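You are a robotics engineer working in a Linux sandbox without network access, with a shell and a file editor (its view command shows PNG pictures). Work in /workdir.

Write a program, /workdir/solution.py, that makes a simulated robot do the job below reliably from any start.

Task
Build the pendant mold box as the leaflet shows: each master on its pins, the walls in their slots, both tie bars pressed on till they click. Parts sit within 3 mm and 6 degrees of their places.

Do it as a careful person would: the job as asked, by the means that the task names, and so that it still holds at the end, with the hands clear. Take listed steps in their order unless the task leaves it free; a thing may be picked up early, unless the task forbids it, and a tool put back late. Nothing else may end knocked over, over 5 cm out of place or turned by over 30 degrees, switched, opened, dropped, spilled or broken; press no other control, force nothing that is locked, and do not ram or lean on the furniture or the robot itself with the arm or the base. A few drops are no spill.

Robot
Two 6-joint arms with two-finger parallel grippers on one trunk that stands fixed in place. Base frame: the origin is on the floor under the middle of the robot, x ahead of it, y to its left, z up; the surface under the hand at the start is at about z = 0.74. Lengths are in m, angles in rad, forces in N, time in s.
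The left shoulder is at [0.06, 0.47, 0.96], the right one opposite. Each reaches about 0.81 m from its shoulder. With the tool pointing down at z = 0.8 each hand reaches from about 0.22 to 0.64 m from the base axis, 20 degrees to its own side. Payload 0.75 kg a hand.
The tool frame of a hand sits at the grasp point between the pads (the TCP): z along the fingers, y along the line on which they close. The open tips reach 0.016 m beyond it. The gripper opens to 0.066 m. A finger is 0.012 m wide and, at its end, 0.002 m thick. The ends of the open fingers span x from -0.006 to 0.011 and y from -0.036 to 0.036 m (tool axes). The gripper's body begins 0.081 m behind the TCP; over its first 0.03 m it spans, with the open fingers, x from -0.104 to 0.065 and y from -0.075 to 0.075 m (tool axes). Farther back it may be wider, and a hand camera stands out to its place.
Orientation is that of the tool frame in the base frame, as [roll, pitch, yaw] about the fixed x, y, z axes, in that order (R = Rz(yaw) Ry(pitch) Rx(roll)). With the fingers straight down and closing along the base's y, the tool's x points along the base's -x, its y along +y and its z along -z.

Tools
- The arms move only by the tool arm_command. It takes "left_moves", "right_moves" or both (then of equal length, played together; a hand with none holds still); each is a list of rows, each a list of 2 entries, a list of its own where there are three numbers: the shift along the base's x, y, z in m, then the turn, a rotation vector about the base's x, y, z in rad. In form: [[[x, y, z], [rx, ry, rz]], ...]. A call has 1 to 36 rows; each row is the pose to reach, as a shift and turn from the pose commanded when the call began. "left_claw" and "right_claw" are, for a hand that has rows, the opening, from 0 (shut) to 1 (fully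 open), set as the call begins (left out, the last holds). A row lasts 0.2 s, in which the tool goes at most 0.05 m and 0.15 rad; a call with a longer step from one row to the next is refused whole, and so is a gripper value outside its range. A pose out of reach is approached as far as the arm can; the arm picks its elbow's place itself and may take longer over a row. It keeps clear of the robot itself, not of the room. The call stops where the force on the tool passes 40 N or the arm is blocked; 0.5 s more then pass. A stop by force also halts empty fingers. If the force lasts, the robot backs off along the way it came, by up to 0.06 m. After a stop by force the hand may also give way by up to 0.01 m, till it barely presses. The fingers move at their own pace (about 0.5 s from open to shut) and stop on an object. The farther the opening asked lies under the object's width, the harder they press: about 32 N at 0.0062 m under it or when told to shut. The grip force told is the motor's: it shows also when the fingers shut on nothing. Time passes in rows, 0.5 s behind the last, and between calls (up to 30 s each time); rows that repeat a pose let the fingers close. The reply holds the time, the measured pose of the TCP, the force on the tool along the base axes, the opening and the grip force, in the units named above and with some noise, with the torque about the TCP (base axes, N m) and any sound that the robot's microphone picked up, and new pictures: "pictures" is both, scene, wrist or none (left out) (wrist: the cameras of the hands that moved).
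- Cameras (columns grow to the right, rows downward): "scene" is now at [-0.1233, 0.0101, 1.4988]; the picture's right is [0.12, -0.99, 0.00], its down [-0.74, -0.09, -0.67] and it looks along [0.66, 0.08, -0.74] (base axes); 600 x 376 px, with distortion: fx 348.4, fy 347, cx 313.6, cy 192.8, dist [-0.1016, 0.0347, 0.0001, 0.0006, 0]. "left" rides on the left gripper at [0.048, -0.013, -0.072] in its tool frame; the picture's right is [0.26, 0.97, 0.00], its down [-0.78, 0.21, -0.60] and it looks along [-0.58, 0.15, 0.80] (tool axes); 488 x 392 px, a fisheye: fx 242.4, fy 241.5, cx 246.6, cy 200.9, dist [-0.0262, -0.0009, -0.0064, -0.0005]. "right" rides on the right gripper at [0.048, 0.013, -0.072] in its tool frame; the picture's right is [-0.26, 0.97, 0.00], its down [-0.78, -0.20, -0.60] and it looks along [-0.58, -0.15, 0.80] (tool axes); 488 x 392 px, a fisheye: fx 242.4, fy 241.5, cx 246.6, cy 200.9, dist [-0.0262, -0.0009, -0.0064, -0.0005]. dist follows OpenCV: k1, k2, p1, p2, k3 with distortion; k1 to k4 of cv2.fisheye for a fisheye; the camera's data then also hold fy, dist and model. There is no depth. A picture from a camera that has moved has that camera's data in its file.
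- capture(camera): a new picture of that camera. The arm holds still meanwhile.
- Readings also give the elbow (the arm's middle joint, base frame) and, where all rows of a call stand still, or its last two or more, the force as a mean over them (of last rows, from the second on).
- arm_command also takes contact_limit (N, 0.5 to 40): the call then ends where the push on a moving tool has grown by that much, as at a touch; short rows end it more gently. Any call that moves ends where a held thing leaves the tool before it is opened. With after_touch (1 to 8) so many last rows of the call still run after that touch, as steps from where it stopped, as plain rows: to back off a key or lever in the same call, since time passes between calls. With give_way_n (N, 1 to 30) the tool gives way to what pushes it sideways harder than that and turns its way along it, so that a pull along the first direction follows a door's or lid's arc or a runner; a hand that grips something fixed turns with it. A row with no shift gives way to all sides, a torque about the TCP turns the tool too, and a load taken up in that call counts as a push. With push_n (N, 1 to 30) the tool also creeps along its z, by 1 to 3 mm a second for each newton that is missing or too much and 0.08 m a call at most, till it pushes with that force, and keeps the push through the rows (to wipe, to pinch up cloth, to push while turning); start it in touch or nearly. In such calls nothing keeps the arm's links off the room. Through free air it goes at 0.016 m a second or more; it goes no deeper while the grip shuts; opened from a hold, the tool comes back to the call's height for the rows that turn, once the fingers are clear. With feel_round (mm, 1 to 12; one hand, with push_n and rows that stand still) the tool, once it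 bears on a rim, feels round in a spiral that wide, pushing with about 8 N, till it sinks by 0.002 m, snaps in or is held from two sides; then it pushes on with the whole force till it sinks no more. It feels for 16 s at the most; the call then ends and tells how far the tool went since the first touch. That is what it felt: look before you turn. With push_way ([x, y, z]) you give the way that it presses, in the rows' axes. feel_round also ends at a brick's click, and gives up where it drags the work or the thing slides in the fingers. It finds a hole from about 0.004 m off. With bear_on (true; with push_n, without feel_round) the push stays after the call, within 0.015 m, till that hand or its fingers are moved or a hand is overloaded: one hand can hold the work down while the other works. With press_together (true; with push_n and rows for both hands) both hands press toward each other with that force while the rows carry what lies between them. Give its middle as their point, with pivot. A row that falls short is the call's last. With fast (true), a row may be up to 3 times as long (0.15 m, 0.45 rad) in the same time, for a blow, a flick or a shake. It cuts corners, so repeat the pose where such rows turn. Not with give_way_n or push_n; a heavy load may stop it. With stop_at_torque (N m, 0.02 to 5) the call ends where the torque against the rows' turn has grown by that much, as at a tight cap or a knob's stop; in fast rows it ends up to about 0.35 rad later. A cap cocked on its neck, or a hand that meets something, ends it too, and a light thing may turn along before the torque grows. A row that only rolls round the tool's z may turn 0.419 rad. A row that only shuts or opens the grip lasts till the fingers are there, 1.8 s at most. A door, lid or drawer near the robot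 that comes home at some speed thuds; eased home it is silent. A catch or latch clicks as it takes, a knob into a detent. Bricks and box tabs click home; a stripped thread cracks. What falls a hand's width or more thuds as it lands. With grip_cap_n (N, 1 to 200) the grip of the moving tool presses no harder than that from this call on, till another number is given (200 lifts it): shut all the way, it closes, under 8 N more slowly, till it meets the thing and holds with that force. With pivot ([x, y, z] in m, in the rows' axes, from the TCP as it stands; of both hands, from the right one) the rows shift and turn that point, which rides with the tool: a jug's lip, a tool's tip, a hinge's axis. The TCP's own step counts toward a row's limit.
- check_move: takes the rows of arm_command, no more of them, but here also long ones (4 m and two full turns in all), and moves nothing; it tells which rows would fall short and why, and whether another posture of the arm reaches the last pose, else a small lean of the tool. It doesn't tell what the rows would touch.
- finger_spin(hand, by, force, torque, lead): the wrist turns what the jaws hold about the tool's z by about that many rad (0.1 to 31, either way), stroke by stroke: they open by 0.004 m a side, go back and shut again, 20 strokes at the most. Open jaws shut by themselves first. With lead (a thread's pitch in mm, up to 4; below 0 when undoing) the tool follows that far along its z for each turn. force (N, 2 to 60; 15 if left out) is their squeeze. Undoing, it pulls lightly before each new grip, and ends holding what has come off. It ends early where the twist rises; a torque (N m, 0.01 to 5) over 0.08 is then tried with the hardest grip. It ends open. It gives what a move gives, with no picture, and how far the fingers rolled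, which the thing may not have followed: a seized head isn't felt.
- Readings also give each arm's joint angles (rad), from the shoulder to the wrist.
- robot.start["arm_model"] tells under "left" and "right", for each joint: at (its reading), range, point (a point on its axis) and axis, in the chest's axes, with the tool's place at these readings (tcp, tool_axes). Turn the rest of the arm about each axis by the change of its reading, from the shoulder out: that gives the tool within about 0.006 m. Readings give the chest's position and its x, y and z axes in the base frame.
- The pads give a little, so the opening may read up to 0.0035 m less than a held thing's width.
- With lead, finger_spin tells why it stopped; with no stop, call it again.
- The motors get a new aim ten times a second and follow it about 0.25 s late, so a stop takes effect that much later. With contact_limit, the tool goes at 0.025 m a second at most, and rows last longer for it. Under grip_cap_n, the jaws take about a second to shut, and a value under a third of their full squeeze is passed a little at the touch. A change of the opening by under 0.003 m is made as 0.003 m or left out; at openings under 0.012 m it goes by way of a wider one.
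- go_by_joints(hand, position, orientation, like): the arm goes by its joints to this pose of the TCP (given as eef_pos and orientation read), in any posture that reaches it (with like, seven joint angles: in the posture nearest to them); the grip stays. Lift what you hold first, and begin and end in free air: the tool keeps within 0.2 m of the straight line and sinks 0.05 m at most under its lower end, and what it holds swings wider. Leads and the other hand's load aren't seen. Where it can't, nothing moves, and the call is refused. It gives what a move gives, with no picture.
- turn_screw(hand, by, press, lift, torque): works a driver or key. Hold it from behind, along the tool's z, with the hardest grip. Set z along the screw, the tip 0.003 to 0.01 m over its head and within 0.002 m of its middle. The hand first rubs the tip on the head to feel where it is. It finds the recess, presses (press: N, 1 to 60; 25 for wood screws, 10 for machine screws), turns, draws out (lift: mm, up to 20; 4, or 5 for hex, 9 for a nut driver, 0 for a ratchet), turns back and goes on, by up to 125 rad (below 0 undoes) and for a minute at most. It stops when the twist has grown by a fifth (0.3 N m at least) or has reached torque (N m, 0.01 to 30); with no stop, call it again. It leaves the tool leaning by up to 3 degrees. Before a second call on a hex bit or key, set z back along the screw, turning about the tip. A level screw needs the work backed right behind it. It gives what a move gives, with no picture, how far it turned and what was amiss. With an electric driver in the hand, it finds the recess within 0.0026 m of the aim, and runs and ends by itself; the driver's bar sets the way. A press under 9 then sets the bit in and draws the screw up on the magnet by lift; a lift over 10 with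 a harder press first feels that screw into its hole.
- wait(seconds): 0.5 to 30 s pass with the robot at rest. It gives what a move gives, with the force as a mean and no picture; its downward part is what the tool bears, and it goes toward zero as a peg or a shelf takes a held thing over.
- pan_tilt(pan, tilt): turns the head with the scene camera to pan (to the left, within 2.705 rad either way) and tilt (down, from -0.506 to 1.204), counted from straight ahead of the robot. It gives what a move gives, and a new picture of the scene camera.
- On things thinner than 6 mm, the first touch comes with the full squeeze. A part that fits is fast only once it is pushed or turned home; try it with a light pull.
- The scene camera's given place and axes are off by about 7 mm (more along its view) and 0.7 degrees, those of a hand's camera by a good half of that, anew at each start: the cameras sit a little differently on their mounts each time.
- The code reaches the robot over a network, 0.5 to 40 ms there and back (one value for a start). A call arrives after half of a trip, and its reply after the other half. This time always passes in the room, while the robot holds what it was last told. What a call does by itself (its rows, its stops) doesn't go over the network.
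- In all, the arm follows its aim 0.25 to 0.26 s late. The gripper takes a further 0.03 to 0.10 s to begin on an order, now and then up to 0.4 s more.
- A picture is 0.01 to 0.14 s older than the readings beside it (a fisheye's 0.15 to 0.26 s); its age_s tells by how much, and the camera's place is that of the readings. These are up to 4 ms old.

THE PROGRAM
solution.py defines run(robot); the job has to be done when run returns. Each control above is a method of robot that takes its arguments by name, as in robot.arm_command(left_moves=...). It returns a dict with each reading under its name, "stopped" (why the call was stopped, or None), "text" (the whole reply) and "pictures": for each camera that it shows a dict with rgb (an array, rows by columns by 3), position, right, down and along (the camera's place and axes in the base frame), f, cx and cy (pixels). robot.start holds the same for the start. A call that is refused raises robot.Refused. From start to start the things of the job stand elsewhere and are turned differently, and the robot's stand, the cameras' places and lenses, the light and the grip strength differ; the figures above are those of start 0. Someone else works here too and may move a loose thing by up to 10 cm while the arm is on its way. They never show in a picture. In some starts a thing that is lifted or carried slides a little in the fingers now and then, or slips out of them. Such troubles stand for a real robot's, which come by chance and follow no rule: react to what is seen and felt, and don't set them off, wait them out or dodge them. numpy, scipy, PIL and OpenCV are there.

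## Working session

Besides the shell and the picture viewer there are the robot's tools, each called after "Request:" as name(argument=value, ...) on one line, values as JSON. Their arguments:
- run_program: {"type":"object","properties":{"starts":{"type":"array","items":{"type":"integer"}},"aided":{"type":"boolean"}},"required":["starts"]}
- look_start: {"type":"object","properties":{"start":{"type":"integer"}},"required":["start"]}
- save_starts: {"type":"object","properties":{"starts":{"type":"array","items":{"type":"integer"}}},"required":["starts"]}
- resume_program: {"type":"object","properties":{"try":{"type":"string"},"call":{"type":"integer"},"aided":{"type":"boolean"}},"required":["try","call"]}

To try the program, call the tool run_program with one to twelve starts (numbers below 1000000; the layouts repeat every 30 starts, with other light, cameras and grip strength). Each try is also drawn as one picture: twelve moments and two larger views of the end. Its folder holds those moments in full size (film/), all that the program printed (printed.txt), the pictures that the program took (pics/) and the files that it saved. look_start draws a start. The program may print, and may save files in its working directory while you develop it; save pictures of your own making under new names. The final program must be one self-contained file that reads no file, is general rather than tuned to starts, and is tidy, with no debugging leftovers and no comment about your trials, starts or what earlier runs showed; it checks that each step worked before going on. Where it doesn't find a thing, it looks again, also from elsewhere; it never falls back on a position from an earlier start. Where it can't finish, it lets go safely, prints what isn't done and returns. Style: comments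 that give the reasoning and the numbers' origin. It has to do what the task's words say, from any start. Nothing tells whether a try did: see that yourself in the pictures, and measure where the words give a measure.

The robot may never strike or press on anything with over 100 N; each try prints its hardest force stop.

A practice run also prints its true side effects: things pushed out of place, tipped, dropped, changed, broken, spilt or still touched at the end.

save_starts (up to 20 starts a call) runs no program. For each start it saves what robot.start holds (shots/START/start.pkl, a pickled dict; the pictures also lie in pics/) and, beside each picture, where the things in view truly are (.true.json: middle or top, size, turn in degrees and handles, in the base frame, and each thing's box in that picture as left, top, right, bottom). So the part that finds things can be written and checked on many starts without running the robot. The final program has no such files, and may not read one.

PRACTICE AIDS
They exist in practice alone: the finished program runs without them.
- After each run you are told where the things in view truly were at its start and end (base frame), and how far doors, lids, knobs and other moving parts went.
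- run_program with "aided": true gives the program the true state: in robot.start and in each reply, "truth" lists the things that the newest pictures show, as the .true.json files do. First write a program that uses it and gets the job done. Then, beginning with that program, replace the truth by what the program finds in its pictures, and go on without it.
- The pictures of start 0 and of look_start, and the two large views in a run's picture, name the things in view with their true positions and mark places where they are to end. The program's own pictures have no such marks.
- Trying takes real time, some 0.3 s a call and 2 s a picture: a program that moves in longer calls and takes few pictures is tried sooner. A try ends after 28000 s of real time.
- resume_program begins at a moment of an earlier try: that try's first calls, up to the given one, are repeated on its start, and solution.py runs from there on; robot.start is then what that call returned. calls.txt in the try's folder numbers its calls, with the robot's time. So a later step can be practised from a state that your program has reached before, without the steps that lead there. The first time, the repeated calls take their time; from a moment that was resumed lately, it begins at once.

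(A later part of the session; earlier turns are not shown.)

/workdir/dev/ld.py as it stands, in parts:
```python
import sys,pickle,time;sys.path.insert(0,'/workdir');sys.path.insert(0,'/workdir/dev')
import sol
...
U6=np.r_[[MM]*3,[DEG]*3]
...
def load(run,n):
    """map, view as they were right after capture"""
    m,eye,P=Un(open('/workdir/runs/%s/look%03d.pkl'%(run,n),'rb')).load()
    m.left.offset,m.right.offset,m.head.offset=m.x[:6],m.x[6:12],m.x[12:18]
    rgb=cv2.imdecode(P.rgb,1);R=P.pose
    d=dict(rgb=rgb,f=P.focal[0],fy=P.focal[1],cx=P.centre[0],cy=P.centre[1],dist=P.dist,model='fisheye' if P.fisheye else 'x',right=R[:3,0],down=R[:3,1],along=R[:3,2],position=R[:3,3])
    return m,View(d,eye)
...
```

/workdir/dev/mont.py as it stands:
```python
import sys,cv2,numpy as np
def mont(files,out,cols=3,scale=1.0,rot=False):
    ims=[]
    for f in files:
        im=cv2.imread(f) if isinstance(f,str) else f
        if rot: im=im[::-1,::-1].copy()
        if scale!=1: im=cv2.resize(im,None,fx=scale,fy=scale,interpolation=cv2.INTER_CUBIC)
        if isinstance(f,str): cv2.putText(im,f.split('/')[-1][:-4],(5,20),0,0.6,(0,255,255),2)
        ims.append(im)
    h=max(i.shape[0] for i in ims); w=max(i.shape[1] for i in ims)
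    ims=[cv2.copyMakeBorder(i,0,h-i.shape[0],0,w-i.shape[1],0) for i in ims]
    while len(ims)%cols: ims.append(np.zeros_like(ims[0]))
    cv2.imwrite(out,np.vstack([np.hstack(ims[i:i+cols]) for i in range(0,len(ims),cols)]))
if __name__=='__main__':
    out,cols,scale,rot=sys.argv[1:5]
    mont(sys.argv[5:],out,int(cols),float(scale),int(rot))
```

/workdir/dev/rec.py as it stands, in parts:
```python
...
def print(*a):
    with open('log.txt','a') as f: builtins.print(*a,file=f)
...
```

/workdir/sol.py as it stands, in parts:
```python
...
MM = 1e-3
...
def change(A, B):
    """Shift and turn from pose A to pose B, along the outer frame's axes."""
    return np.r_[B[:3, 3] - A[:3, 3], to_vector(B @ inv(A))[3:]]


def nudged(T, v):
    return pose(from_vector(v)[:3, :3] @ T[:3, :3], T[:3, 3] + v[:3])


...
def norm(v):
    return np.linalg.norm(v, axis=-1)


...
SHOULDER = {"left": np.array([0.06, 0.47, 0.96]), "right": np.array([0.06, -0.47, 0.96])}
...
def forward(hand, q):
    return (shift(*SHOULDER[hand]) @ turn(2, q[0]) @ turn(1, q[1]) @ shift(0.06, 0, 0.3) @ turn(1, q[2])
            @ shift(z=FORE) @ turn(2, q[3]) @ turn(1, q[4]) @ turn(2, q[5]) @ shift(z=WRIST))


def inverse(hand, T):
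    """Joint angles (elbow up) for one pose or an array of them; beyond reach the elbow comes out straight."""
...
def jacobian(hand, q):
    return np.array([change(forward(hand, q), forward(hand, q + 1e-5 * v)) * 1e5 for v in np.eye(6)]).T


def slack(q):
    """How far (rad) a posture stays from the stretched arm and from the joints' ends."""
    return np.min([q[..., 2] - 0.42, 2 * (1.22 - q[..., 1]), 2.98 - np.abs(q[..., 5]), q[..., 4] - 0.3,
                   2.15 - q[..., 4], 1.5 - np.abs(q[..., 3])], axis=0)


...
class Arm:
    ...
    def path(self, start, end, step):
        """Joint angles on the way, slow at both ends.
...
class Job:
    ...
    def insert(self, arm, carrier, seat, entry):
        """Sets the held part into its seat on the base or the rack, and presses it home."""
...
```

```bash
cd /workdir && ls runs; for d in runs/017*; do echo "== $d"; grep -E "^  (hover|down|felt|seated|press)|^INSERT|TROUBLE|snap|pop|stopped" $d/log.txt | cut -c1-130 | head -70; done | head -230
```

```text
002_start1
004_start0
005_start16
006_start16
007_start16
008_start16
009_start0
009_start10
009_start16
009_start19
009_start7
010_start0
011_start0
012_start32
012_start35
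012_start37
012_start40
012_start47
012_start49
013_start16
014_start16
015_start16
015_start21
016_start16
017_start0
017_start12
017_start16
017_start24
017_start26
017_start9
== runs/017_start0
INSERT[57] left flower master
  hover[65] [-0.8  0.3 10.2  0.1 -0.1  0.2] F[-0.  1. -1.] gap32.7
  down[66] [ 0.1  0.1  1.9  0.3  0.3 -0.3] F[ 2. -0.  1.] gap32.7
  seated[68] [ 0.4  0.2 -0.9  0.3  0.1 -0.3] F[0. 0. 6.] gap32.7
INSERT[82] left heart master
  hover[90] [ 0.4 -0.5 10.3 -0.  -0.  -0.2] F[-0.  1.  1.] gap35.0
  down[91] [-1.2 -0.2 -0.4  0.1 -0.   0. ] F[ 1. -1.  1.] gap35.0
  seated[93] [-0.8 -0.5 -0.9 -0.2 -0.2  0.3] F[ 2. -2. 10.] gap35.0
INSERT[111] left disc master
  hover[119] [-1.5  0.9 10.4  0.   0.  -0.2] F[-3.  1.  0.] gap32.3
  down[120] [ 0.1  0.2 -1.1  0.1  0.   0.1] F[-4.  2.  1.] gap32.3
  seated[122] [-0.3  0.  -2.1  0.1 -0.4 -0.2] F[ 1. -2.  8.] gap32.3
INSERT[163] left teardrop master
  hover[170] [-0.2  0.  10.6  0.   0.3 -0. ] F[-3.  2.  0.] gap27.7
  down[171] [ 1.6 -2.4  6.2 -0.3 -0.5 -0. ] F[-0.  2. 12.] gap27.7
   [172] the left tool went since the first touch: [-0.0029, 0.0022, -0.0067] / stopped in row 2 (left hand): it sank and bears ag
  felt[172] [-0.8  0.  -0.5 -1.4 -1.1  0.3] F[-2.  2. -0.] gap27.7
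  seated[174] [-0.2 -0.2 -0.2 -1.4 -1.3  0.4] F[0. 1. 0.] gap27.7
INSERT[187] left long wall
  hover[196] [ 1.4 -1.5 46.8 -0.2 -0.2  0.2] F[-3.  2. -2.] gap3.8
  down[197] [ 0.1  1.8 43.   0.4  0.1 -0.1] F[-3.  2.  5.] gap3.8
   [198] the left tool went since the first touch: [-0.0017, 0.002, -0.0354] / stopped in row 2 (left hand): it sank and bears aga
  felt[198] [-2.2  0.8 11.   2.2  6.1 -0.6] F[0. 1. 2.] gap3.8
  seated[200] [-3.7  1.   8.3  2.8  9.9  0.1] F[ 7. -6.  4.] gap3.8
  hover[206] [-0.5 -1.3 47.7 -0.2  0.1  0.3] F[-1.  2. -1.] gap3.8
  down[207] [-1.1  2.2 42.5  0.2  0.4 -0.4] F[-0. -0.  5.] gap3.8
   [208] the left tool went since the first touch: [-0.0025, 0.0027, -0.0312] / stopped in row 2 (left hand): it sank and bears ag
  felt[208] [-1.9  0.1 13.9  1.5  4.8 -0.4] F[-1.  2. -2.] gap3.8
  seated[210] [-2.2  0.1 12.   1.9  5.3  0.1] F[ 4. -1.  4.] gap3.8
  hover[220] [ 0.4 -0.3 48.9 -0.  -0.1  0.2] F[-0. -1.  0.] gap3.8
  down[221] [-1.  -1.2 38.7 -0.4  0.1 -0.2] F[-0.  0.  0.] gap3.8
  seated[223] [-0.3 -0.6 -2.8  0.1 -0.1 -0.7] F[ 6. -5.  5.] gap3.8
INSERT[239] left long wall
  hover[248] [ 1.9  0.  48.8  0.  -0.5  0.1] F[ 1. -0.  0.] gap3.8
  down[249] [ 1.1 -0.1 39.1  0.1 -0.1  0.1] F[0. 0. 0.] gap3.8
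  seated[251] [ 1.7  0.1  4.5  0.3 -0.3 -0.1] F[-3.  1.  2.] gap3.8
  hover[257] [-0.7  0.8 48.6  0.4  0.3  0.4] F[-3.  2. -1.] gap3.8
  down[258] [ 2.  -1.1 42.1 -0.3 -0.4  0.1] F[-1.  0.  5.] gap3.8
   [259] the left tool went since the first touch: [-0.0009, 0.0005, -0.0434] / stopped in row 2 (left hand): it sank and bears ag
  felt[259] [ 0.8 -1.  -1.4 -0.7 -0.1 -0.2] F[0. 0. 5.] gap3.8
  seated[261] [ 2.8 -2.7 -3.  -5.2 -3.5 -0.7] F[-2.  0. 12.] gap4.2
INSERT[278] left short wall
  hover[287] [-0.4 -1.4 49.1 -0.1 -0.1  0.1] F[-2.  1.  0.] gap3.8
  down[288] [-0.9 -0.5 37.7 -0.   0.2  0.1] F[ 1. -1.  0.] gap3.8
  seated[290] [-1.2 -0.6 -3.5 -0.6  0.  -0. ] F[ 2. -2.  2.] gap3.8
INSERT[305] left short wall
TROUBLE[312] the base was not where it was expected
INSERT[318] left short wall
  hover[329] [ 0.6  0.9 46.9  0.3  0.7  0. ] F[-3.  2. -0.] gap3.8
  down[330] [-0.1 -0.4 39.2 -0.   0.2 -0.1] F[-1. -0.  1.] gap3.8
  seated[332] [ 2.7  0.3  0.1  0.2 -0.   0. ] F[-1. -0.  1.] gap3.8
INSERT[346] left tie bar
  hover[355] [-0.3  0.2 16.  -0.2 -0.9  0. ] F[ 2. -2. -1.] gap20.9
  down[356] [-2.1  0.1 10.2  0.1  0.   0. ] F[-3.  5.  6.] gap20.9
   [357] the left tool went since the first touch: [-0.001, 0.0007, -0.0087] / stopped in row 2 (left hand): it sank and bears aga
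  felt[357] [-3.3 -0.8  1.8  0.6  1.1  0.4] F[-1.  2.  4.] gap20.9
  press10[359] [-3.6 -1.2  0.9  0.5 -4.1  0.4] F[ 2. -3. 11.] gap20.9
  press15[360] [-3.9 -1.9  0.3  0.6 -6.5  0.4] F[ 2. -2. 14.] gap20.9
  press20[361] [-4.3 -1.9 -0.5  0.7 -8.7  0.4] F[ 4. -4. 15.] gap20.9
  press25[362] [ -4.5  -2.   -1.1   1.2 -11.    0.4] F[ 5. -6. 17.] gap20.9
   [363] heard: snap | stopped=None
  press30[363] [ -4.8  -1.9  -2.5   1.7 -13.1   0. ] F[  9. -10.  16.] gap20.9
INSERT[406] left tie bar
  hover[415] [ 0.5 -0.7 15.5 -0.2  0.1  0. ] F[-3.  2. -1.] gap20.9
  down[416] [-0.2  0.1  3.   0.2 -0.1 -0.3] F[-0.  1.  1.] gap20.9
  press10[418] [ 0.2 -0.1  0.1 -0.3 -0.3 -0.3] F[ 0. -1. 11.] gap20.9
  press15[419] [ 0.8  0.1 -0.2 -1.  -0.8 -0.6] F[ 2. -3. 14.] gap20.9
   [420] heard: snap | stopped=None
  press20[420] [ 0.9 -0.1 -1.  -1.9 -1.5 -0.9] F[ 6. -6. 15.] gap20.9
== runs/017_start12
INSERT[28] right flower master
  hover[39] [ 0.4 -1.6 12.2  0.1 -0.4  0.4] F[ 2.  4. -1.] gap32.4
  down[40] [ 1.4 -0.1  3.2 -0.2 -0.1 -0.1] F[-3. -3.  1.] gap32.4
  seated[42] [ 1.7 -0.1  2.4  0.1 -0.4 -0.6] F[1. 2. 6.] gap32.4
INSERT[78] left heart master
  hover[88] [ 0.  -1.1 10.3 -0.3  0.3  0.1] F[ 1. -1. -0.] gap32.0
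  down[89] [-0.1 -1.8 -0.3 -0.2 -0.3 -0.1] F[-0. -1.  2.] gap32.0
  seated[91] [-0.1 -0.9 -1.6  0.1 -0.4 -0.2] F[ 2. -2.  9.] gap32.0
INSERT[105] right disc master
  hover[122] [ 2.5 -0.   7.1 -0.5 -1.1  0. ] F[-1.  0. -1.] gap32.4
  down[123] [-1.1 -0.4  3.9 -0.1  0.4  0.2] F[-0. -1.  2.] gap32.4
   [124] the right tool went since the first touch: [-0.0014, -0.0012, -0.0019] | stopped=None
  felt[124] [-0.2 -1.2 -3.2  0.4  0.3 -0.8] F[ -8. -14.  12.] gap32.4
  seated[126] [-0.8 -0.6 -4.1  0.5  0.6 -1.7] F[-4. -8. 17.] gap32.4
TROUBLE[135] the teardrop master has been moved
INSERT[146] left teardrop master
  hover[155] [-1.1  0.9  9.9 -0.6 -0.5  0.3] F[-1.  1.  0.] gap27.7
  down[156] [ 0.1  0.   0.2  0.3  0.1 -0.1] F[ 1. -1.  4.] gap27.7
  seated[158] [ 0.3  0.3  0.1  0.3 -0.  -0.1] F[-2.  1.  7.] gap27.7
INSERT[171] left long wall
  hover[184] [ 0.9  1.3 46.2  0.1 -1.  -0.1] F[ 2. -1. -0.] gap3.9
  down[185] [-0.8  0.1 40.3  0.   0.2 -0.3] F[-1.  1. -0.] gap3.9
  seated[187] [-0.6  0.5 17.5 -0.2  0.5 -0.3] F[-2.  0.  2.] gap3.9
  hover[197] [ 0.1 -1.6 49.8 -0.3  0.8  0.1] F[ 4. -3. -0.] gap3.9
  down[198] [-0.5 -1.2 41.  -0.5  0.1  0.3] F[ 0. -1.  0.] gap3.9
   [199] the left tool went since the first touch: [0.0004, 0.0014, -0.0131] / stopped in row 2 (left hand): it sank and bears aga
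  felt[199] [ 0.8 -1.2 24.3 -0.4  1.   0.3] F[-0.  0.  4.] gap3.9
  seated[201] [-1.6 -2.5 17.7 -1.1  1.2  0.7] F[-2.  4. -0.] gap3.9
  hover[208] [-1.  -0.3 50.3 -0.3  0.3 -0.3] F[-2.  2. -1.] gap3.9
  down[209] [ 1.1  0.1 35.3  0.  -0.1 -0. ] F[-1.  0. -1.] gap3.9
  seated[211] [ 0.4  0.4 -2.5 -0.5  0.3 -0.4] F[ 4. -4.  9.] gap3.9
TROUBLE[215] a pose is out of the left arm's reach
TROUBLE[215] a pose is out of the left arm's reach
== runs/017_start16
INSERT[23] right flower master
  hover[34] [ 1.1  0.4  9.5 -0.1 -0.2  0.1] F[ 2.  3. -1.] gap32.8
  down[35] [ 0.1 -0.3  3.1 -0.4  0.2 -0.2] F[-1.  0.  1.] gap32.8
  seated[37] [ 0.1  0.2 -0.8 -0.2  0.1 -0.2] F[-2. -3.  5.] gap32.8
TROUBLE[41] no hand can take the heart master
TROUBLE[42] no hand can take the heart master
TROUBLE[42] no hand can take the heart master
TROUBLE[42] no hand can take the heart master
TROUBLE[42] no hand can take the heart master
TROUBLE[42] no hand can take the heart master
TROUBLE[42] no hand can take the heart master
TROUBLE[42] no hand can take the heart master
== runs/017_start24
INSERT[31] left flower master
  hover[37] [ 0.7  0.1 12.4  0.2 -0.1 -0. ] F[-0. -0. -0.] gap32.6
  down[38] [-0.1 -0.7  1.4  0.   0.2  0.2] F[0. 1. 2.] gap32.6
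  seated[40] [-0.2 -0.7 -0.7  0.3 -0.1  0.6] F[1. 1. 8.] gap32.6
INSERT[53] left heart master
  hover[60] [-0.4  0.5 10.4 -0.   0.   0.1] F[ 1. -1. -1.] gap31.8
  down[61] [ 0.2 -0.   1.  -0.3 -0.4  0. ] F[0. 1. 1.] gap31.8
  seated[63] [ 0.9 -0.3 -1.5 -0.7 -0.5  0.2] F[ 2. -1.  7.] gap31.8
INSERT[75] left disc master
  hover[81] [ 1.2 -0.2 10.8  0.   0.6  0.7] F[-2.  2. -0.] gap32.5
  down[82] [-2.3  0.4  3.5  0.1  0.3  0.4] F[-7.  5.  5.] gap32.5
   [83] the left tool went since the first touch: [-0.0006, 0.0006, -0.0054] / stopped in row 2 (left hand): it sank and bears aga
  felt[83] [-2.3 -0.  -2.1  0.2  1.1  0.2] F[-0.  2.  1.] gap32.5
  seated[85] [-1.5  1.3  4.9  0.5  0.1  1.3] F[-2.  3.  0.] gap32.5
  hover[93] [-0.7 -0.9 11.   0.2  0.9  0.5] F[ 2. -2. -1.] gap32.5
  down[94] [-0.5  0.7  5.3  0.2  0.4  0.1] F[-4.  2.  2.] gap32.5
   [95] the left tool went since the first touch: [-0.0031, 0.0027, -0.0005] | stopped=None
  felt[95] [ 0.2 -2.9 -2.2  0.9  0.9 -1. ] F[-5. -1. 12.] gap32.5
  seated[97] [ 0.3 -2.5 -1.2  4.1  3.  -3.6] F[ 4. -6. 13.] gap32.5
INSERT[134] left teardrop master
  hover[140] [ 0.4  0.6  9.9  0.7  0.1 -0.2] F[1. 0. 0.] gap27.4
  down[141] [-0.9  1.1 -1.1 -0.   0.3  0.2] F[-1.  0.  1.] gap27.4
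  seated[143] [-0.2  0.6 -1.9 -0.5  0.1  0.4] F[0. 0. 7.] gap27.2
INSERT[158] left long wall
  hover[165] [-0.3  0.5 47.2  0.1  0.  -0.2] F[-2.  3. -1.] gap3.8
  down[166] [-0.9  0.3 40.8  0.4  0.2  0. ] F[-1.  2.  3.] gap3.8
  seated[168] [-1.1  0.  -2.6  0.7  0.3 -0.2] F[ 2. -1.  8.] gap3.8
INSERT[183] left long wall
  hover[191] [-0.3 -0.1 47.5 -0.1 -0.3  0.3] F[-2.  1. -0.] gap3.8
  down[192] [ 0.2  0.3 37.3 -0.1 -0.2  0.3] F[ 0. -0.  0.] gap3.8
  seated[194] [ 0.5 -0.1 -1.7 -0.3 -0.7  0.4] F[ 0. -1. 11.] gap3.8
INSERT[207] left short wall
  hover[215] [ 0.7 -1.  47.6  0.1 -0.3  0. ] F[ 3. -2. -0.] gap3.8
  down[216] [-1.2 -0.6 35.9 -0.4  0.3 -0. ] F[ 6. -3.  1.] gap3.8
  seated[218] [ 0.1 -0.3 -2.4 -0.9  0.1  0. ] F[ 3. -2.  0.] gap3.8
INSERT[233] left short wall
  hover[241] [ 1.3  0.8 47.6  0.2  0.4 -0.1] F[ 1. -1.  0.] gap3.8
  down[242] [ 0.1 -0.8 39.7 -0.1  0.   0. ] F[ 1. -1. -0.] gap3.8
  seated[244] [ 1.5 -0.  -2.7 -0.1 -0.  -0.1] F[ 2. -1.  1.] gap3.8
INSERT[282] left tie bar
  hover[296] [ 1.   0.1 14.6  0.1 -0.2  0.1] F[ 0. -0. -0.] gap21.1
  down[297] [-0.3 -0.7  8.6 -0.4  0.3 -0.1] F[-2.  3.  7.] gap21.1
   [298] the left tool went since the first touch: [-0.0009, 0.0014, -0.0085] / stopped in row 2 (left hand): it sank and bears ag
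  felt[298] [ 1.  -0.   0.2 -0.4  1.5  0. ] F[-0.  1.  3.] gap21.1
  press10[300] [-0.7  0.5  0.6  0.6  2.1 -0. ] F[-1.  4.  4.] gap21.1
  press15[301] [-0.8  0.5  0.4  1.   2.1 -0.1] F[-1.  5.  9.] gap21.1
  press20[302] [-0.7  0.6  0.1  1.4  1.8 -0.5] F[-1.  3. 12.] gap21.1
  press25[303] [-0.7  0.6  0.   1.5  1.5 -0.8] F[ 2.  0. 12.] gap21.1
   [304] heard: snap | stopped=None
  press30[304] [-0.4  0.7 -1.4  1.6  1.  -1.7] F[ 2.  1. 15.] gap21.3
   [305] heard: pop | stopped=None
INSERT[342] left tie bar
  hover[351] [ 0.6 -0.  15.6  0.1  0.4 -0. ] F[ 3. -1. -0.] gap21.1
  down[352] [ 0.  -0.1  8.8 -0.2  0.1  0.2] F[-2.  3.  8.] gap21.1
   [353] the left tool went since the first touch: [-0.0021, -0.0001, -0.0094] / stopped in row 2 (left hand): it sank and bears a
  felt[353] [ 0.3  2.6 -0.3  0.2  0.2 -0.3] F[-2.  1.  3.] gap21.1
  press10[355] [ 1.1  2.6 -0.8 -0.2 -0.4 -0.7] F[ 5. -2.  8.] gap21.1
  press15[356] [ 1.2  2.8 -1.2 -0.7 -1.  -1.1] F[ 4. -4. 10.] gap21.1
  press20[357] [ 1.4  3.  -1.7 -1.2 -1.7 -1.4] F[ 5. -5. 12.] gap21.1
  press25[358] [ 1.7  3.3 -2.4 -1.9 -2.7 -2. ] F[ 4. -4. 15.] gap21.1
  press30[359] [ 1.9  3.5 -3.  -2.5 -3.8 -2.6] F[ 5. -6. 18.] gap21.3
  press35[360] [ 2.   3.8 -3.5 -3.3 -4.7 -2.9] F[12. -9. 20.] gap21.4
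== runs/017_start26
INSERT[24] left flower master
  hover[31] [-0.1 -0.  10.4 -0.2 -0.1 -0.1] F[ 1. -1. -0.] gap32.5
  down[32] [-0.6  0.6  0.5 -0.1  0.2 -0.2] F[-2.  2.  2.] gap32.5
  seated[34] [-0.4  0.2 -0.6 -0.3 -0.2 -0.7] F[ 1. -2.  5.] gap32.5
INSERT[67] left heart master
  hover[74] [ 0.8  0.6 11.  -0.1  0.4 -0.2] F[-1.  1.  0.] gap36.0
  down[75] [ 1.5 -0.2  4.5  0.3 -0.3  0.1] F[-4.  2.  6.] gap34.2
   [76] the left tool went since the first touch: [-0.0076, 0.0026, -0.0037] | stopped=None
  felt[76] [ 0.1 -6.9  0.7  2.3 -1.6  3.9] F[2. 0. 7.] gap31.9
  seated[78] [ 1.4 -6.9 -0.3  7.3 -5.4 10. ] F[11. -5.  7.] gap31.9
INSERT[100] right disc master
  hover[112] [ 0.1  0.4  9.9  0.4 -0.1 -0.1] F[ 2.  3. -1.] gap32.5
  down[113] [-1.1  0.9  3.   0.2  0.5  0. ] F[-3. -2.  2.] gap32.5
  seated[115] [-1.2  2.  -0.9  0.5  0.7 -0.1] F[4. 4. 2.] gap32.5
INSERT[130] left teardrop master
  hover[136] [-0.  -0.5 11.1  0.5  0.4 -0.1] F[-0.  1.  0.] gap27.3
  down[137] [ 0.3  0.6  2.3  0.1 -0.2 -0.2] F[-1. -0.  2.] gap27.3
  seated[139] [ 0.4  0.7 -0.6  0.2 -0.2 -0.2] F[ 1. -2.  9.] gap27.3
INSERT[154] left long wall
  hover[163] [ 0.2 -0.7 48.4  0.2 -0.2  0.3] F[ 2. -1. -1.] gap3.8
  down[164] [-0.5  0.4 37.9  0.   0.3  0. ] F[ 0. -1.  1.] gap3.8
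  seated[166] [-0.9  0.5 -4.9 -0.3  0.1 -0.1] F[ 5. -4.  4.] gap3.8
INSERT[180] left long wall
  hover[187] [-0.3 -0.8 48.4 -0.3  0.3  0.2] F[-1.  2.  0.] gap3.8
  down[188] [ 0.2  1.5 39.3  0.1 -0.3  0.2] F[-0. -1.  0.] gap3.8
  seated[190] [ 1.6  2.5  0.6  0.8 -0.9  0.3] F[ 2. -4.  3.] gap3.8
INSERT[205] left short wall
  hover[211] [-0.2  0.  46.4  0.1 -0.2 -0. ] F[-1.  1. -1.] gap3.8
  down[212] [-0.3  1.1 41.2  0.4  0.  -0. ] F[-0. -1.  1.] gap3.8
   [213] the left tool went since the first touch: [-0.006, 0.0033, -0.002] | stopped=None
  felt[213] [ 3.  -2.7 -6.1  1.7  1.1 -0.2] F[ 0. -2.  8.] gap3.8
  seated[215] [ -5.5   1.8 -19.8   7.    5.7  -0.5] F[-8. 10. 36.] gap4.9
   [216] stops so far: 1, the hardest at 48 N / stopped in row 3 (left hand): the force on the tool passed its limit at 48 N (the 
   [217] stops so far: 1, the hardest at 48 N | stopped=None
   [218] stops so far: 1, the hardest at 48 N | stopped=None
   [219] stops so far: 1, the hardest at 48 N | stopped=None
   [221] stops so far: 1, the hardest at 48 N | stopped=None
   [223] stops so far: 1, the hardest at 48 N | stopped=None
   [225] stops so far: 1, the hardest at 48 N | stopped=None
   [226] stops so far: 1, the hardest at 48 N | stopped=None
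   [228] stops so far: 1, the hardest at 48 N | stopped=None
   [230] stops so far: 1, the hardest at 48 N | stopped=None
   [231] stops so far: 1, the hardest at 48 N | stopped=None
   [232] stops so far: 1, the hardest at 48 N | stopped=None
   [234] stops so far: 1, the hardest at 48 N | stopped=None
   [236] stops so far: 1, the hardest at 48 N | stopped=None
   [237] stops so far: 1, the hardest at 48 N | stopped=None
   [238] stops so far: 1, the hardest at 48 N | stopped=None
   [239] stops so far: 1, the hardest at 48 N | stopped=None
```

```bash
cd /workdir && sed -n '/INSERT\[171\]/,$p' runs/017_start12/log.txt | cut -c1-260 | head -50; cat > dev/t18.py <<'E'
import sys;sys.path.insert(0,'/workdir/dev')
from ld import *
C=pickle.load(open('/workdir/runs/%s/calls.pkl'%sys.argv[1],'rb'))
a,b=int(sys.argv[2]),int(sys.argv[3])
for n,name,r,cmd,rd,F,tq,sag,band,gap,o in C:
    if a<=n<=b:
        q=inverse(name,rd);qc=inverse(name,cmd)
        print(n,name[0],int(r),rd[:3,3].round(4),'cmd-rd',(change(rd,cmd)/U6).round(1),'dq',((qc-q)*1e3).round(0),'F',F.round(0),'sag',(sag[:3]/MM).round(1),'slack %.2f'%slack(q))
E
python3 dev/t18.py 017_start12 182 188;python3 dev/t18.py 017_start0 246 252; python3 dev/t18.py 017_start24 80 86
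```

```text
INSERT[171] left long wall
  L48[174] l 0.7s seen:ba,lo | held long  sh0.95 d[ 0.3 -0.2 -0.2 -0.5 -0.4  0.1] | base n628 sh0.86 m3 d[ 8.2 -3.  -0.8 -0.4 -0.9 -0. ]
  L49[176] l 0.2s seen:ba,lo | held long  sh0.97 d[ 0.7 -0.1 -0.6 -0.  -0.9  0.2] | base n553 sh0.85 m1 d[ 0.2  0.8  0.7  0.1 -0.1 -0. ]
  L50[179] l 0.2s seen:ba,lo | held long  sh0.93 d[ 0.9 -0.1 -0.7 -0.  -1.1  0.2] | base n506 sh0.86 m2 d[ 0.  -0.9  0.5 -0.1 -0.   0.1]
  L51[184] l 0.2s seen:ba,lo | held long  sh0.94 d[ 1.  -0.1 -0.9 -0.1 -1.   0. ] | base n515 sh0.87 m1 d[-0.2  0.2  0.3  0.2  0.1 -0. ]
  hover[184] [ 0.9  1.3 46.2  0.1 -1.  -0.1] F[ 2. -1. -0.] gap3.9
  down[185] [-0.8  0.1 40.3  0.   0.2 -0.3] F[-1.  1. -0.] gap3.9
  seated[187] [-0.6  0.5 17.5 -0.2  0.5 -0.3] F[-2.  0.  2.] gap3.9
  L52[190] l 0.8s seen:ba,lo | held long  sh0.75/0.93 d[-6.7 -0.1  6.9  0.1 14.3  0. ] | base n586 sh0.86 m3 d[-0.4  0.3  0.3  0.3  0.5  0. ]
  L53[195] l 0.4s seen:ba,lo | held long  sh0.94 d[ 0.5  0.5 -0.6  0.1 -0.7 -0.4] | base n446 sh0.82 m3 d[-0.2  1.   1.4  0.5  0.5 -0. ]
  L54[197] l 0.3s seen:ba,lo | held long  sh0.91 d[-0.4 -0.3  0.7 -0.1  0.5  0.2] | base n494 sh0.86 m6 d[-0.2 -1.3 -1.2  0.   0.3  0.1]
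  hover[197] [ 0.1 -1.6 49.8 -0.3  0.8  0.1] F[ 4. -3. -0.] gap3.9
  down[198] [-0.5 -1.2 41.  -0.5  0.1  0.3] F[ 0. -1.  0.] gap3.9
   [199] the left tool went since the first touch: [0.0004, 0.0014, -0.0131] / stopped in row 2 (left hand): it sank and bears again, or is held from two sides; the commanded pose is now the measured one | stopped=stopped in row 2 (left hand): it sank and bear
  felt[199] [ 0.8 -1.2 24.3 -0.4  1.   0.3] F[-0.  0.  4.] gap3.9
  seated[201] [-1.6 -2.5 17.7 -1.1  1.2  0.7] F[-2.  4. -0.] gap3.9
  L55[205] l 0.8s seen:ba,lo | held long  sh0.80/0.89 d[-4.8 -0.2  5.3  0.4 12.4  0.5] | base n492 sh0.83 m2 d[-0.5  0.5  0.   0.2  0.4 -0.4]
  L56[208] l 0.3s seen:ba,lo | held long  sh0.92 d[-0.5 -0.   0.7 -0.3  0.2 -0.2] | base n432 sh0.79 m1 d[-0.3  0.8 -1.   0.2 -0.  -0.2]
  hover[208] [-1.  -0.3 50.3 -0.3  0.3 -0.3] F[-2.  2. -1.] gap3.9
  down[209] [ 1.1  0.1 35.3  0.  -0.1 -0. ] F[-1.  0. -1.] gap3.9
  seated[211] [ 0.4  0.4 -2.5 -0.5  0.3 -0.4] F[ 4. -4.  9.] gap3.9
  L57[215] l 0.5s seen:ba | 
  sits True long  n43 sh0.68 m0 d[ 0.   0.3 -0.1 -0.2  0.1 -0.1]
PICK[215] left long wall at [0.306 0.333] merit 3.8 lean 9 width 5
TROUBLE[215] a pose is out of the left arm's reach
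TROUBLE[215] a pose is out of the left arm's reach
 run
    job.step()
    ~~~~~~~~^^
  File "solution.py", line 1611, in step
    self.pick(plans[k])
    ~~~~~~~~~^^^^^^^^^^
  File "solution.py", line 1721, in g
    return f(s,plan,*a,**k)
  File "solution.py", line 1447, in pick
    self.grasp(plan)
    ~~~~~~~~~~^^^^^^
  File "solution.py", line 1432, in grasp
    self.travel(arm, raised(backed(tool())), **arm.claw(plan.width + 2 * play))
    ~~~~~~~~~~~^^^^^^^^^^^^^^^^^^^^^^^^^^^^^^^^^^^^^^^^^^^^^^^^^^^^^^^^^^^^^^^^
  File "solution.py", line 1389, in travel
    arm.move(*self.route(arm, target), **options)
    ~~~~~~~~^^^^^^^^^^^^^^^^^^^^^^^^^^^^^^^^^^^^^
  File "solution.py", line 807, in move
    if not self.follow(targets, step, **options):
           ~~~~~~~~~~~^^^^^^^^^^^^^^^^^^^^^^^^^^
  File "solution.py", line 776, in follow
    raise Trouble("a pose is out of the %s arm's reach" % self.name)
sol.Trouble: a pose is out of the left arm's reach

182 l 1 [0.4815 0.1063 0.8369] cmd-rd [ 3.4 -4.7 19.9 -1.4 -1.6  0.2] dq [ -2. -30. -11.  -2.   3.  -5.] F [ 3. -2. -1.] sag [-0.2  2.  -5.5] slack 0.48
183 l 1 [0.4805 0.1067 0.8392] cmd-rd [ 4.4 -5.1 18.6 -1.5 -1.6  0.2] dq [ -1. -24. -18.  -2.   3.  -5.] F [ 2. -1. -0.] sag [-0.1  2.1 -6.5] slack 0.49
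185 l 1 [0.4812 0.1054 0.8329] cmd-rd [ 2.9 -1.2  7.6 -0.7 -0.9  0.4] dq [  2. -14.   1.  -0.  -7.  -5.] F [-1.  1. -0.] sag [-0.4  2.2 -6.7] slack 0.50
186 l 1 [0.4816 0.1061 0.81  ] cmd-rd [  0.6  -3.9 -10.1  -0.4  -0.5  -0. ] dq [ -4.  18.   1.  -2. -29.  -1.] F [-8.  7. 18.] sag [-0.4  2.2 -6.7] slack 0.54
187 l 1 [0.4807 0.1061 0.81  ] cmd-rd [ 1.6 -0.8  5.3 -0.2 -0.7  0. ] dq [-1. -9. -1.  5. -1. -3.] F [-2.  0.  2.] sag [-0.4  2.2 -6.7] slack 0.54
188 l 1 [0.4802 0.1053 0.842 ] cmd-rd [ 6.4 -5.5 27.3 -1.9 -2.6  0.4] dq [ -2. -40. -17.   3.  -0. -10.] F [ 0.  0. -2.] sag [-0.4  2.2 -6.7] slack 0.50
246 l 1 [0.509  0.1639 0.8448] cmd-rd [ 1.5 -0.3  1.1 -2.3 -3.  -0.6] dq [   3.  -47.   85.   -7. -102.   22.] F [-2.  1. -1.] sag [ 2.4 -3.1  8.4] slack 0.62
247 l 1 [0.5106 0.163  0.8442] cmd-rd [ 0.2  0.1  1.1 -2.4 -2.7 -0.6] dq [   4.  -50.   92.  -11. -103.   23.] F [ 1. -0.  0.] sag [ 2.1 -2.6  9. ] slack 0.61
249 l 1 [0.5102 0.1627 0.8343] cmd-rd [-2.4  1.3 -7.6 -2.1 -1.9 -0.9] dq [   4.  -38.  101.  -15. -109.   32.] F [0. 0. 0.] sag [ 2.5 -2.5  9.3] slack 0.61
250 l 1 [0.5108 0.1627 0.8002] cmd-rd [ -1.9   1.9 -14.1  -1.9  -1.7  -0.9] dq [   5.  -18.   88.  -15. -110.   32.] F [-4.  2.  6.] sag [ 2.5 -2.5  9.3] slack 0.64
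251 l 1 [0.5106 0.1629 0.7998] cmd-rd [ -2.7   3.6 -10.4  -1.5  -1.7  -0.6] dq [   5.  -29.   95.   -8. -104.   24.] F [-3.  1.  2.] sag [ 2.5 -2.5  9.3] slack 0.64
252 l 1 [0.5092 0.1633 0.8441] cmd-rd [ 4.1 -1.5 11.5 -3.  -4.  -0.3] dq [   4.  -67.   87.   -8. -107.   18.] F [ 0.  1. -2.] sag [ 2.5 -2.5  9.3] slack 0.60
80 l 1 [0.5589 0.126  0.7921] cmd-rd [ 7.7 -4.4 16.4 -1.1 -1.6 -0.2] dq [  2. -13. -26.   2.   3.   8.] F [-2.  2. -0.] sag [-2.7  1.4 -3.4] slack 0.52
82 l 1 [0.5626 0.1259 0.7849] cmd-rd [ 7.  -2.5  8.7 -1.  -1.3 -0.1] dq [  4.  -5. -15.   4. -10.   0.] F [-7.  5.  5.] sag [-3.4  1.3 -3.6] slack 0.47
83 l 0 [0.5621 0.1262 0.7792] cmd-rd [0. 0. 0. 0. 0. 0.] dq [0. 0. 0. 0. 0. 0.] F [-0.  2.  1.] sag [-3.4  1.3 -3.6] slack 0.47
84 l 1 [0.5624 0.1263 0.7837] cmd-rd [ 6.7 -4.7 11.7 -1.3 -1.8 -0.4] dq [  1. -13.  -7.  10. -19.  -5.] F [-8.  6. -2.] sag [-3.4  1.3 -3.6] slack 0.47
85 l 1 [0.5621 0.1251 0.7863] cmd-rd [-1.  -0.4 -3.2 -0.1  0.  -0.1] dq [ -1.   2.   8.   1. -10.  -4.] F [-2.  3.  0.] sag [-3.4  1.3 -3.6] slack 0.47
86 l 1 [0.5692 0.1195 0.8091] cmd-rd [ 2.1 -0.9 11.2 -0.9 -1.2 -0.2] dq [  1. -27.  19.   7. -17.  -6.] F [ 0.  1. -0.] sag [-3.4  1.3 -3.6] slack 0.50
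```

```bash
cd /workdir && cat > dev/t19.py <<'E'
import sys,glob;sys.path.insert(0,'/workdir/dev')
from ld import *
import matplotlib
E
python3 -c "import matplotlib" 2>&1; cat > dev/t19.py <<'E'
import sys,glob;sys.path.insert(0,'/workdir/dev')
from ld import *
rows=[];ST=[]
for f in sorted(glob.glob('/workdir/runs/%s*/calls.pkl'%sys.argv[1])):
    C=pickle.load(open(f,'rb'));prev={};dirty=set()
    for n,name,r,cmd,rd,F,tq,sag,band,gap,o in C:
        q=inverse(name,rd)
        if 'push_n' in o or not r: dirty.add(name)
        qt=inverse(name,nudged(cmd,sag));qq=qt.copy()
        for _ in range(3):
            qq=qt+np.array([0,0.028*norm(forward(name,qq)[:2,3]-SHOULDER[name][:2]),0.04*np.sin(qq[1]+qq[2])-0.03,0,0,0])
        if name in prev and name not in dirty:
            rows.append(np.r_[qq-prev[name],q-prev[name],band,F])
        if name not in dirty:
            ST.append((f,name,q,inverse(name,cmd)-q,jacobian(name,q).T@np.r_[F,tq]))
        prev[name]=q
    print(f[-24:-10],len(C),(band*1e3).round(1))
R=np.array(rows);R[:,:18]*=1e3
small=(np.abs(R[:,:6]).max(1)<25)&(np.abs(R[:,:6]).max(1)>0.4)&(R[:,20]<4)
print(small.sum())
for j in range(6):
    w,g=R[small,j],R[small,6+j];s=''
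    for lo,hi in((0,.5),(.5,1),(1,2),(2,4),(4,8),(8,25)):
        m=(abs(w)>=lo)&(abs(w)<hi);e=((g-w)*np.sign(w))[m]
        s+=' %4.1f-%-2g n%3d %+5.1f±%.1f |'%(lo,hi,m.sum(),e.mean() if m.any() else 0,e.std() if m.any() else 0)
    print(j,s)
# stiffness
for j in range(6):
    X=[];Y=[]
    keys=sorted({(s[0],s[1]) for s in ST})
    for f,name,q,dq,t in ST:
        g=[norm(forward(name,q)[:2,3]-SHOULDER[name][:2]),np.sin(q[1]+q[2]),np.sin(q[1]),np.sin(q[1]+q[2]+q[4])]
        X.append(np.r_[t[j],g,[k==(f,name) for k in keys]]);Y.append(dq[j])
    X=np.array(X,float);Y=np.array(Y);c=np.linalg.lstsq(X,Y,rcond=None)[0]
    print(j,'k %.0f'%(-1/c[0]),'grav',c[1:5].round(4),'res mrad %.1f'%(1e3*(Y-X@c).std()),'tau sd %.2f'%X[:,0].std())
E
python3 dev/t19.py 017
```

```text
Traceback (most recent call last):
  File "<string>", line 1, in <module>
    import matplotlib
ModuleNotFoundError: No module named 'matplotlib'
uns/017_start0 298 [ 3.9 12.6  5.5  1.8  2.3  4.3]
ns/017_start12 145 [ 3.8 11.4  7.8  2.   2.6  4.4]
ns/017_start16 29 [ 4.5 12.1  4.8  1.8  3.4  5.1]
ns/017_start24 250 [ 5.3 12.1  6.   2.3  3.6  4.7]
ns/017_start26 212 [ 5.6 12.1  5.1  2.   4.9  5.2]
uns/017_start9 230 [ 4.3 11.1  6.3  1.7  2.8  4.6]
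207
0   0.0-0.5 n 76  -0.2±0.4 |  0.5-1  n 38  -0.4±0.6 |  1.0-2  n 53  -0.6±1.5 |  2.0-4  n 25  -0.2±1.3 |  4.0-8  n 14  -0.7±2.1 |  8.0-25 n  1  +0.8±0.0 |
1   0.0-0.5 n 28  -0.2±0.7 |  0.5-1  n 18  -0.1±2.1 |  1.0-2  n 26  +0.1±3.5 |  2.0-4  n 45  -1.5±2.1 |  4.0-8  n 37  -2.1±3.8 |  8.0-25 n 53  -6.1±6.1 |
2   0.0-0.5 n 15  -0.8±3.0 |  0.5-1  n 15  +0.4±3.5 |  1.0-2  n 29  +0.1±3.8 |  2.0-4  n 39  -0.4±5.4 |  4.0-8  n 42  -1.4±7.7 |  8.0-25 n 67  -2.1±7.1 |
3   0.0-0.5 n 37  -0.2±1.8 |  0.5-1  n 39  +0.1±2.1 |  1.0-2  n 47  +0.5±2.8 |  2.0-4  n 45  -0.3±2.5 |  4.0-8  n 27  -0.1±2.5 |  8.0-25 n 12  -0.5±2.2 |
4   0.0-0.5 n 17  +1.0±5.5 |  0.5-1  n 14  -1.3±2.5 |  1.0-2  n 26  +1.2±3.8 |  2.0-4  n 45  -0.8±4.7 |  4.0-8  n 49  -0.7±4.9 |  8.0-25 n 56  -0.6±7.4 |
5   0.0-0.5 n 28  -0.3±1.3 |  0.5-1  n 23  -0.2±1.7 |  1.0-2  n 48  -1.2±2.0 |  2.0-4  n 60  +0.4±3.2 |  4.0-8  n 33  -0.5±3.5 |  8.0-25 n 15  +0.0±4.0 |
0 k 459 grav [-0.0119  0.0006  0.0022  0.0051] res mrad 2.2 tau sd 0.30
1 k 260 grav [-0.129   0.0183  0.0231  0.026 ] res mrad 6.0 tau sd 1.63
2 k 267 grav [-0.0134  0.002  -0.0005  0.0055] res mrad 6.6 tau sd 1.17
3 k 88 grav [ 0.0123 -0.0054 -0.0022 -0.0009] res mrad 3.2 tau sd 0.20
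4 k 159 grav [ 0.0755 -0.0266 -0.0197 -0.0199] res mrad 5.0 tau sd 0.53
5 k 39 grav [-0.0306  0.0073  0.0076  0.0064] res mrad 3.5 tau sd 0.04
```

```bash
cd /workdir && cat > dev/t20.py <<'E'
import sys,glob;sys.path.insert(0,'/workdir/dev')
from ld import *
D=[]
for f in sorted(glob.glob('/workdir/runs/%s*/calls.pkl'%sys.argv[1])):
    C=pickle.load(open(f,'rb'));prev=None
    for n,name,r,cmd,rd,F,tq,sag,band,gap,o in C:
        q=inverse(name,rd);dq=inverse(name,cmd)-q;t=jacobian(name,q).T@np.r_[F,tq]
        ok=r and 'push_n' not in o
        if prev and ok and prev[0]==name and prev[4] and abs(q-prev[1]).max()<.06 and max(F[2],prev[5][2])>7:
            D.append(np.r_[dq-prev[2],t-prev[3]])
        prev=(name,q,dq,t,ok,F)
D=np.array(D);print(len(D))
for j in range(6):
    x,y=D[:,j],-D[:,6+j]
    print(j,'k %.0f / %.0f  r %.2f  sd dq %.1f'%(x@y/(x@x),y@y/(x@y),np.corrcoef(x,y)[0,1],x.std()*1e3))
print(np.linalg.lstsq(D[:,:6],-D[:,6:],rcond=None)[0].T.round(0))
E
python3 dev/t20.py 017; python3 dev/t18.py 017_start24 352 362;python3 dev/t18.py 017_start0 415 424
```

```text
79
0 k 159 / 389  r 0.65  sd dq 2.4
1 k 216 / 265  r 0.91  sd dq 16.8
2 k 182 / 374  r 0.69  sd dq 10.3
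3 k 39 / 49  r 0.89  sd dq 10.0
4 k 80 / 101  r 0.89  sd dq 11.7
5 k 7 / 52  r 0.35  sd dq 4.3
[[131.   1.  -2.  17.  -1. -12.]
 [-96. 195.  81. -15.  -1. -43.]
 [  8.  89.  76.  -8.  80.  -8.]
 [ 22.  -0.   6.  38.  -2.  22.]
 [ 58.  -7.  30.  -6.  74.   4.]
 [ -5.   1.  -1.   4.  -0.  11.]]
352 l 1 [0.5951 0.2021 0.8251] cmd-rd [-3.3 -1.5 -6.4  0.1  0.4 -0.7] dq [-4.  6. 10. -3. -6. 11.] F [-2.  3.  8.] sag [ 3.7 -2.5  6.4] slack 0.48
353 l 0 [0.5926 0.2021 0.8159] cmd-rd [0. 0. 0. 0. 0. 0.] dq [0. 0. 0. 0. 0. 0.] F [-2.  1.  3.] sag [ 3.7 -2.5  6.4] slack 0.50
354 l 1 [0.5927 0.2021 0.8156] cmd-rd [-2.   1.8 -4.3  0.2  0.5  0.1] dq [ 2.  1. 12. -1. -5.  1.] F [1. 0. 6.] sag [ 3.7 -2.5  6.4] slack 0.50
355 l 1 [0.5927 0.2027 0.8159] cmd-rd [ -7.2   8.  -16.6   1.4   1.8  -0.2] dq [ 5. 12. 28. 11. -1.  4.] F [ 5. -2.  8.] sag [ 3.7 -2.5  6.4] slack 0.50
356 l 1 [0.5926 0.2026 0.816 ] cmd-rd [ -9.2  11.6 -22.7   2.4   2.6  -0.3] dq [ 6. 23. 26. 22.  9.  3.] F [ 4. -4. 10.] sag [ 3.7 -2.5  6.4] slack 0.50
357 l 1 [0.5925 0.2025 0.816 ] cmd-rd [-11.4  14.3 -28.7   3.    3.2  -0.6] dq [ 7. 30. 32. 29. 11.  6.] F [ 5. -5. 12.] sag [ 3.7 -2.5  6.4] slack 0.50
358 l 1 [0.5925 0.2024 0.8161] cmd-rd [-13.9  16.8 -34.8   3.4   3.9  -0.3] dq [ 8. 37. 40. 29. 10.  4.] F [ 4. -4. 15.] sag [ 3.7 -2.5  6.4] slack 0.49
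359 l 1 [0.5925 0.2022 0.8163] cmd-rd [-16.4  19.  -40.7   3.9   4.6  -0.6] dq [ 9. 45. 44. 32. 13.  7.] F [ 5. -6. 18.] sag [ 3.7 -2.5  6.4] slack 0.49
360 l 1 [0.5922 0.2019 0.8165] cmd-rd [-18.8  20.8 -46.3   4.5   5.4  -0.8] dq [ 9. 56. 40. 36. 22.  8.] F [12. -9. 20.] sag [ 3.7 -2.5  6.4] slack 0.49
416 l 1 [0.5776 0.1412 0.8275] cmd-rd [-2.1 -0.4 -2.3 -2.  -2.3 -0. ] dq [   2.  -47.  110.  -31. -109.   42.] F [-0.  1.  1.] sag [ 2.2 -2.5  8.3] slack 0.45
417 l 1 [0.5778 0.1414 0.8249] cmd-rd [-0.9  1.2 -6.7 -1.9 -1.9 -0.3] dq [  6. -32.  95. -35. -99.  51.] F [-4.  3.  6.] sag [ 2.2 -2.5  8.3] slack 0.46
418 l 1 [0.5775 0.1415 0.8247] cmd-rd [ -4.8   8.5 -18.4  -0.2  -0.5  -0.1] dq [  9. -20. 105. -14. -89.  38.] F [ 0. -1. 11.] sag [ 2.2 -2.5  8.3] slack 0.46
419 l 1 [0.577  0.1419 0.8245] cmd-rd [ -6.6  11.4 -25.2   0.6   0.2  -0.2] dq [ 10.  -8. 102.  -7. -80.  36.] F [ 2. -3. 14.] sag [ 2.2 -2.5  8.3] slack 0.47
420 l 1 [0.5769 0.1416 0.8238] cmd-rd [ -9.3  15.  -31.4   1.2   1.   -0.4] dq [ 13.  -3. 110.  -4. -77.  39.] F [ 6. -6. 15.] sag [ 2.2 -2.5  8.3] slack 0.48
421 l 1 [0.5767 0.1416 0.8241] cmd-rd [ 1.9  0.3  4.9 -2.2 -2.6  0.1] dq [  6. -46.  85. -28. -93.  35.] F [-2.  2.  2.] sag [ 2.2 -2.5  8.3] slack 0.49
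422 l 1 [0.576  0.142  0.8228] cmd-rd [ 2.6 -0.1  6.2 -2.3 -2.7  0.1] dq [  7. -45.  79. -30. -89.  35.] F [-3.  2. -0.] sag [ 2.2 -2.5  8.3] slack 0.49
423 l 1 [0.5737 0.1487 0.8469] cmd-rd [ 0.9  1.5  9.8 -2.3 -3.   0.1] dq [  7. -62.  98. -27. -97.  35.] F [ 4. -2. -0.] sag [ 2.2 -2.5  8.3] slack 0.51
```

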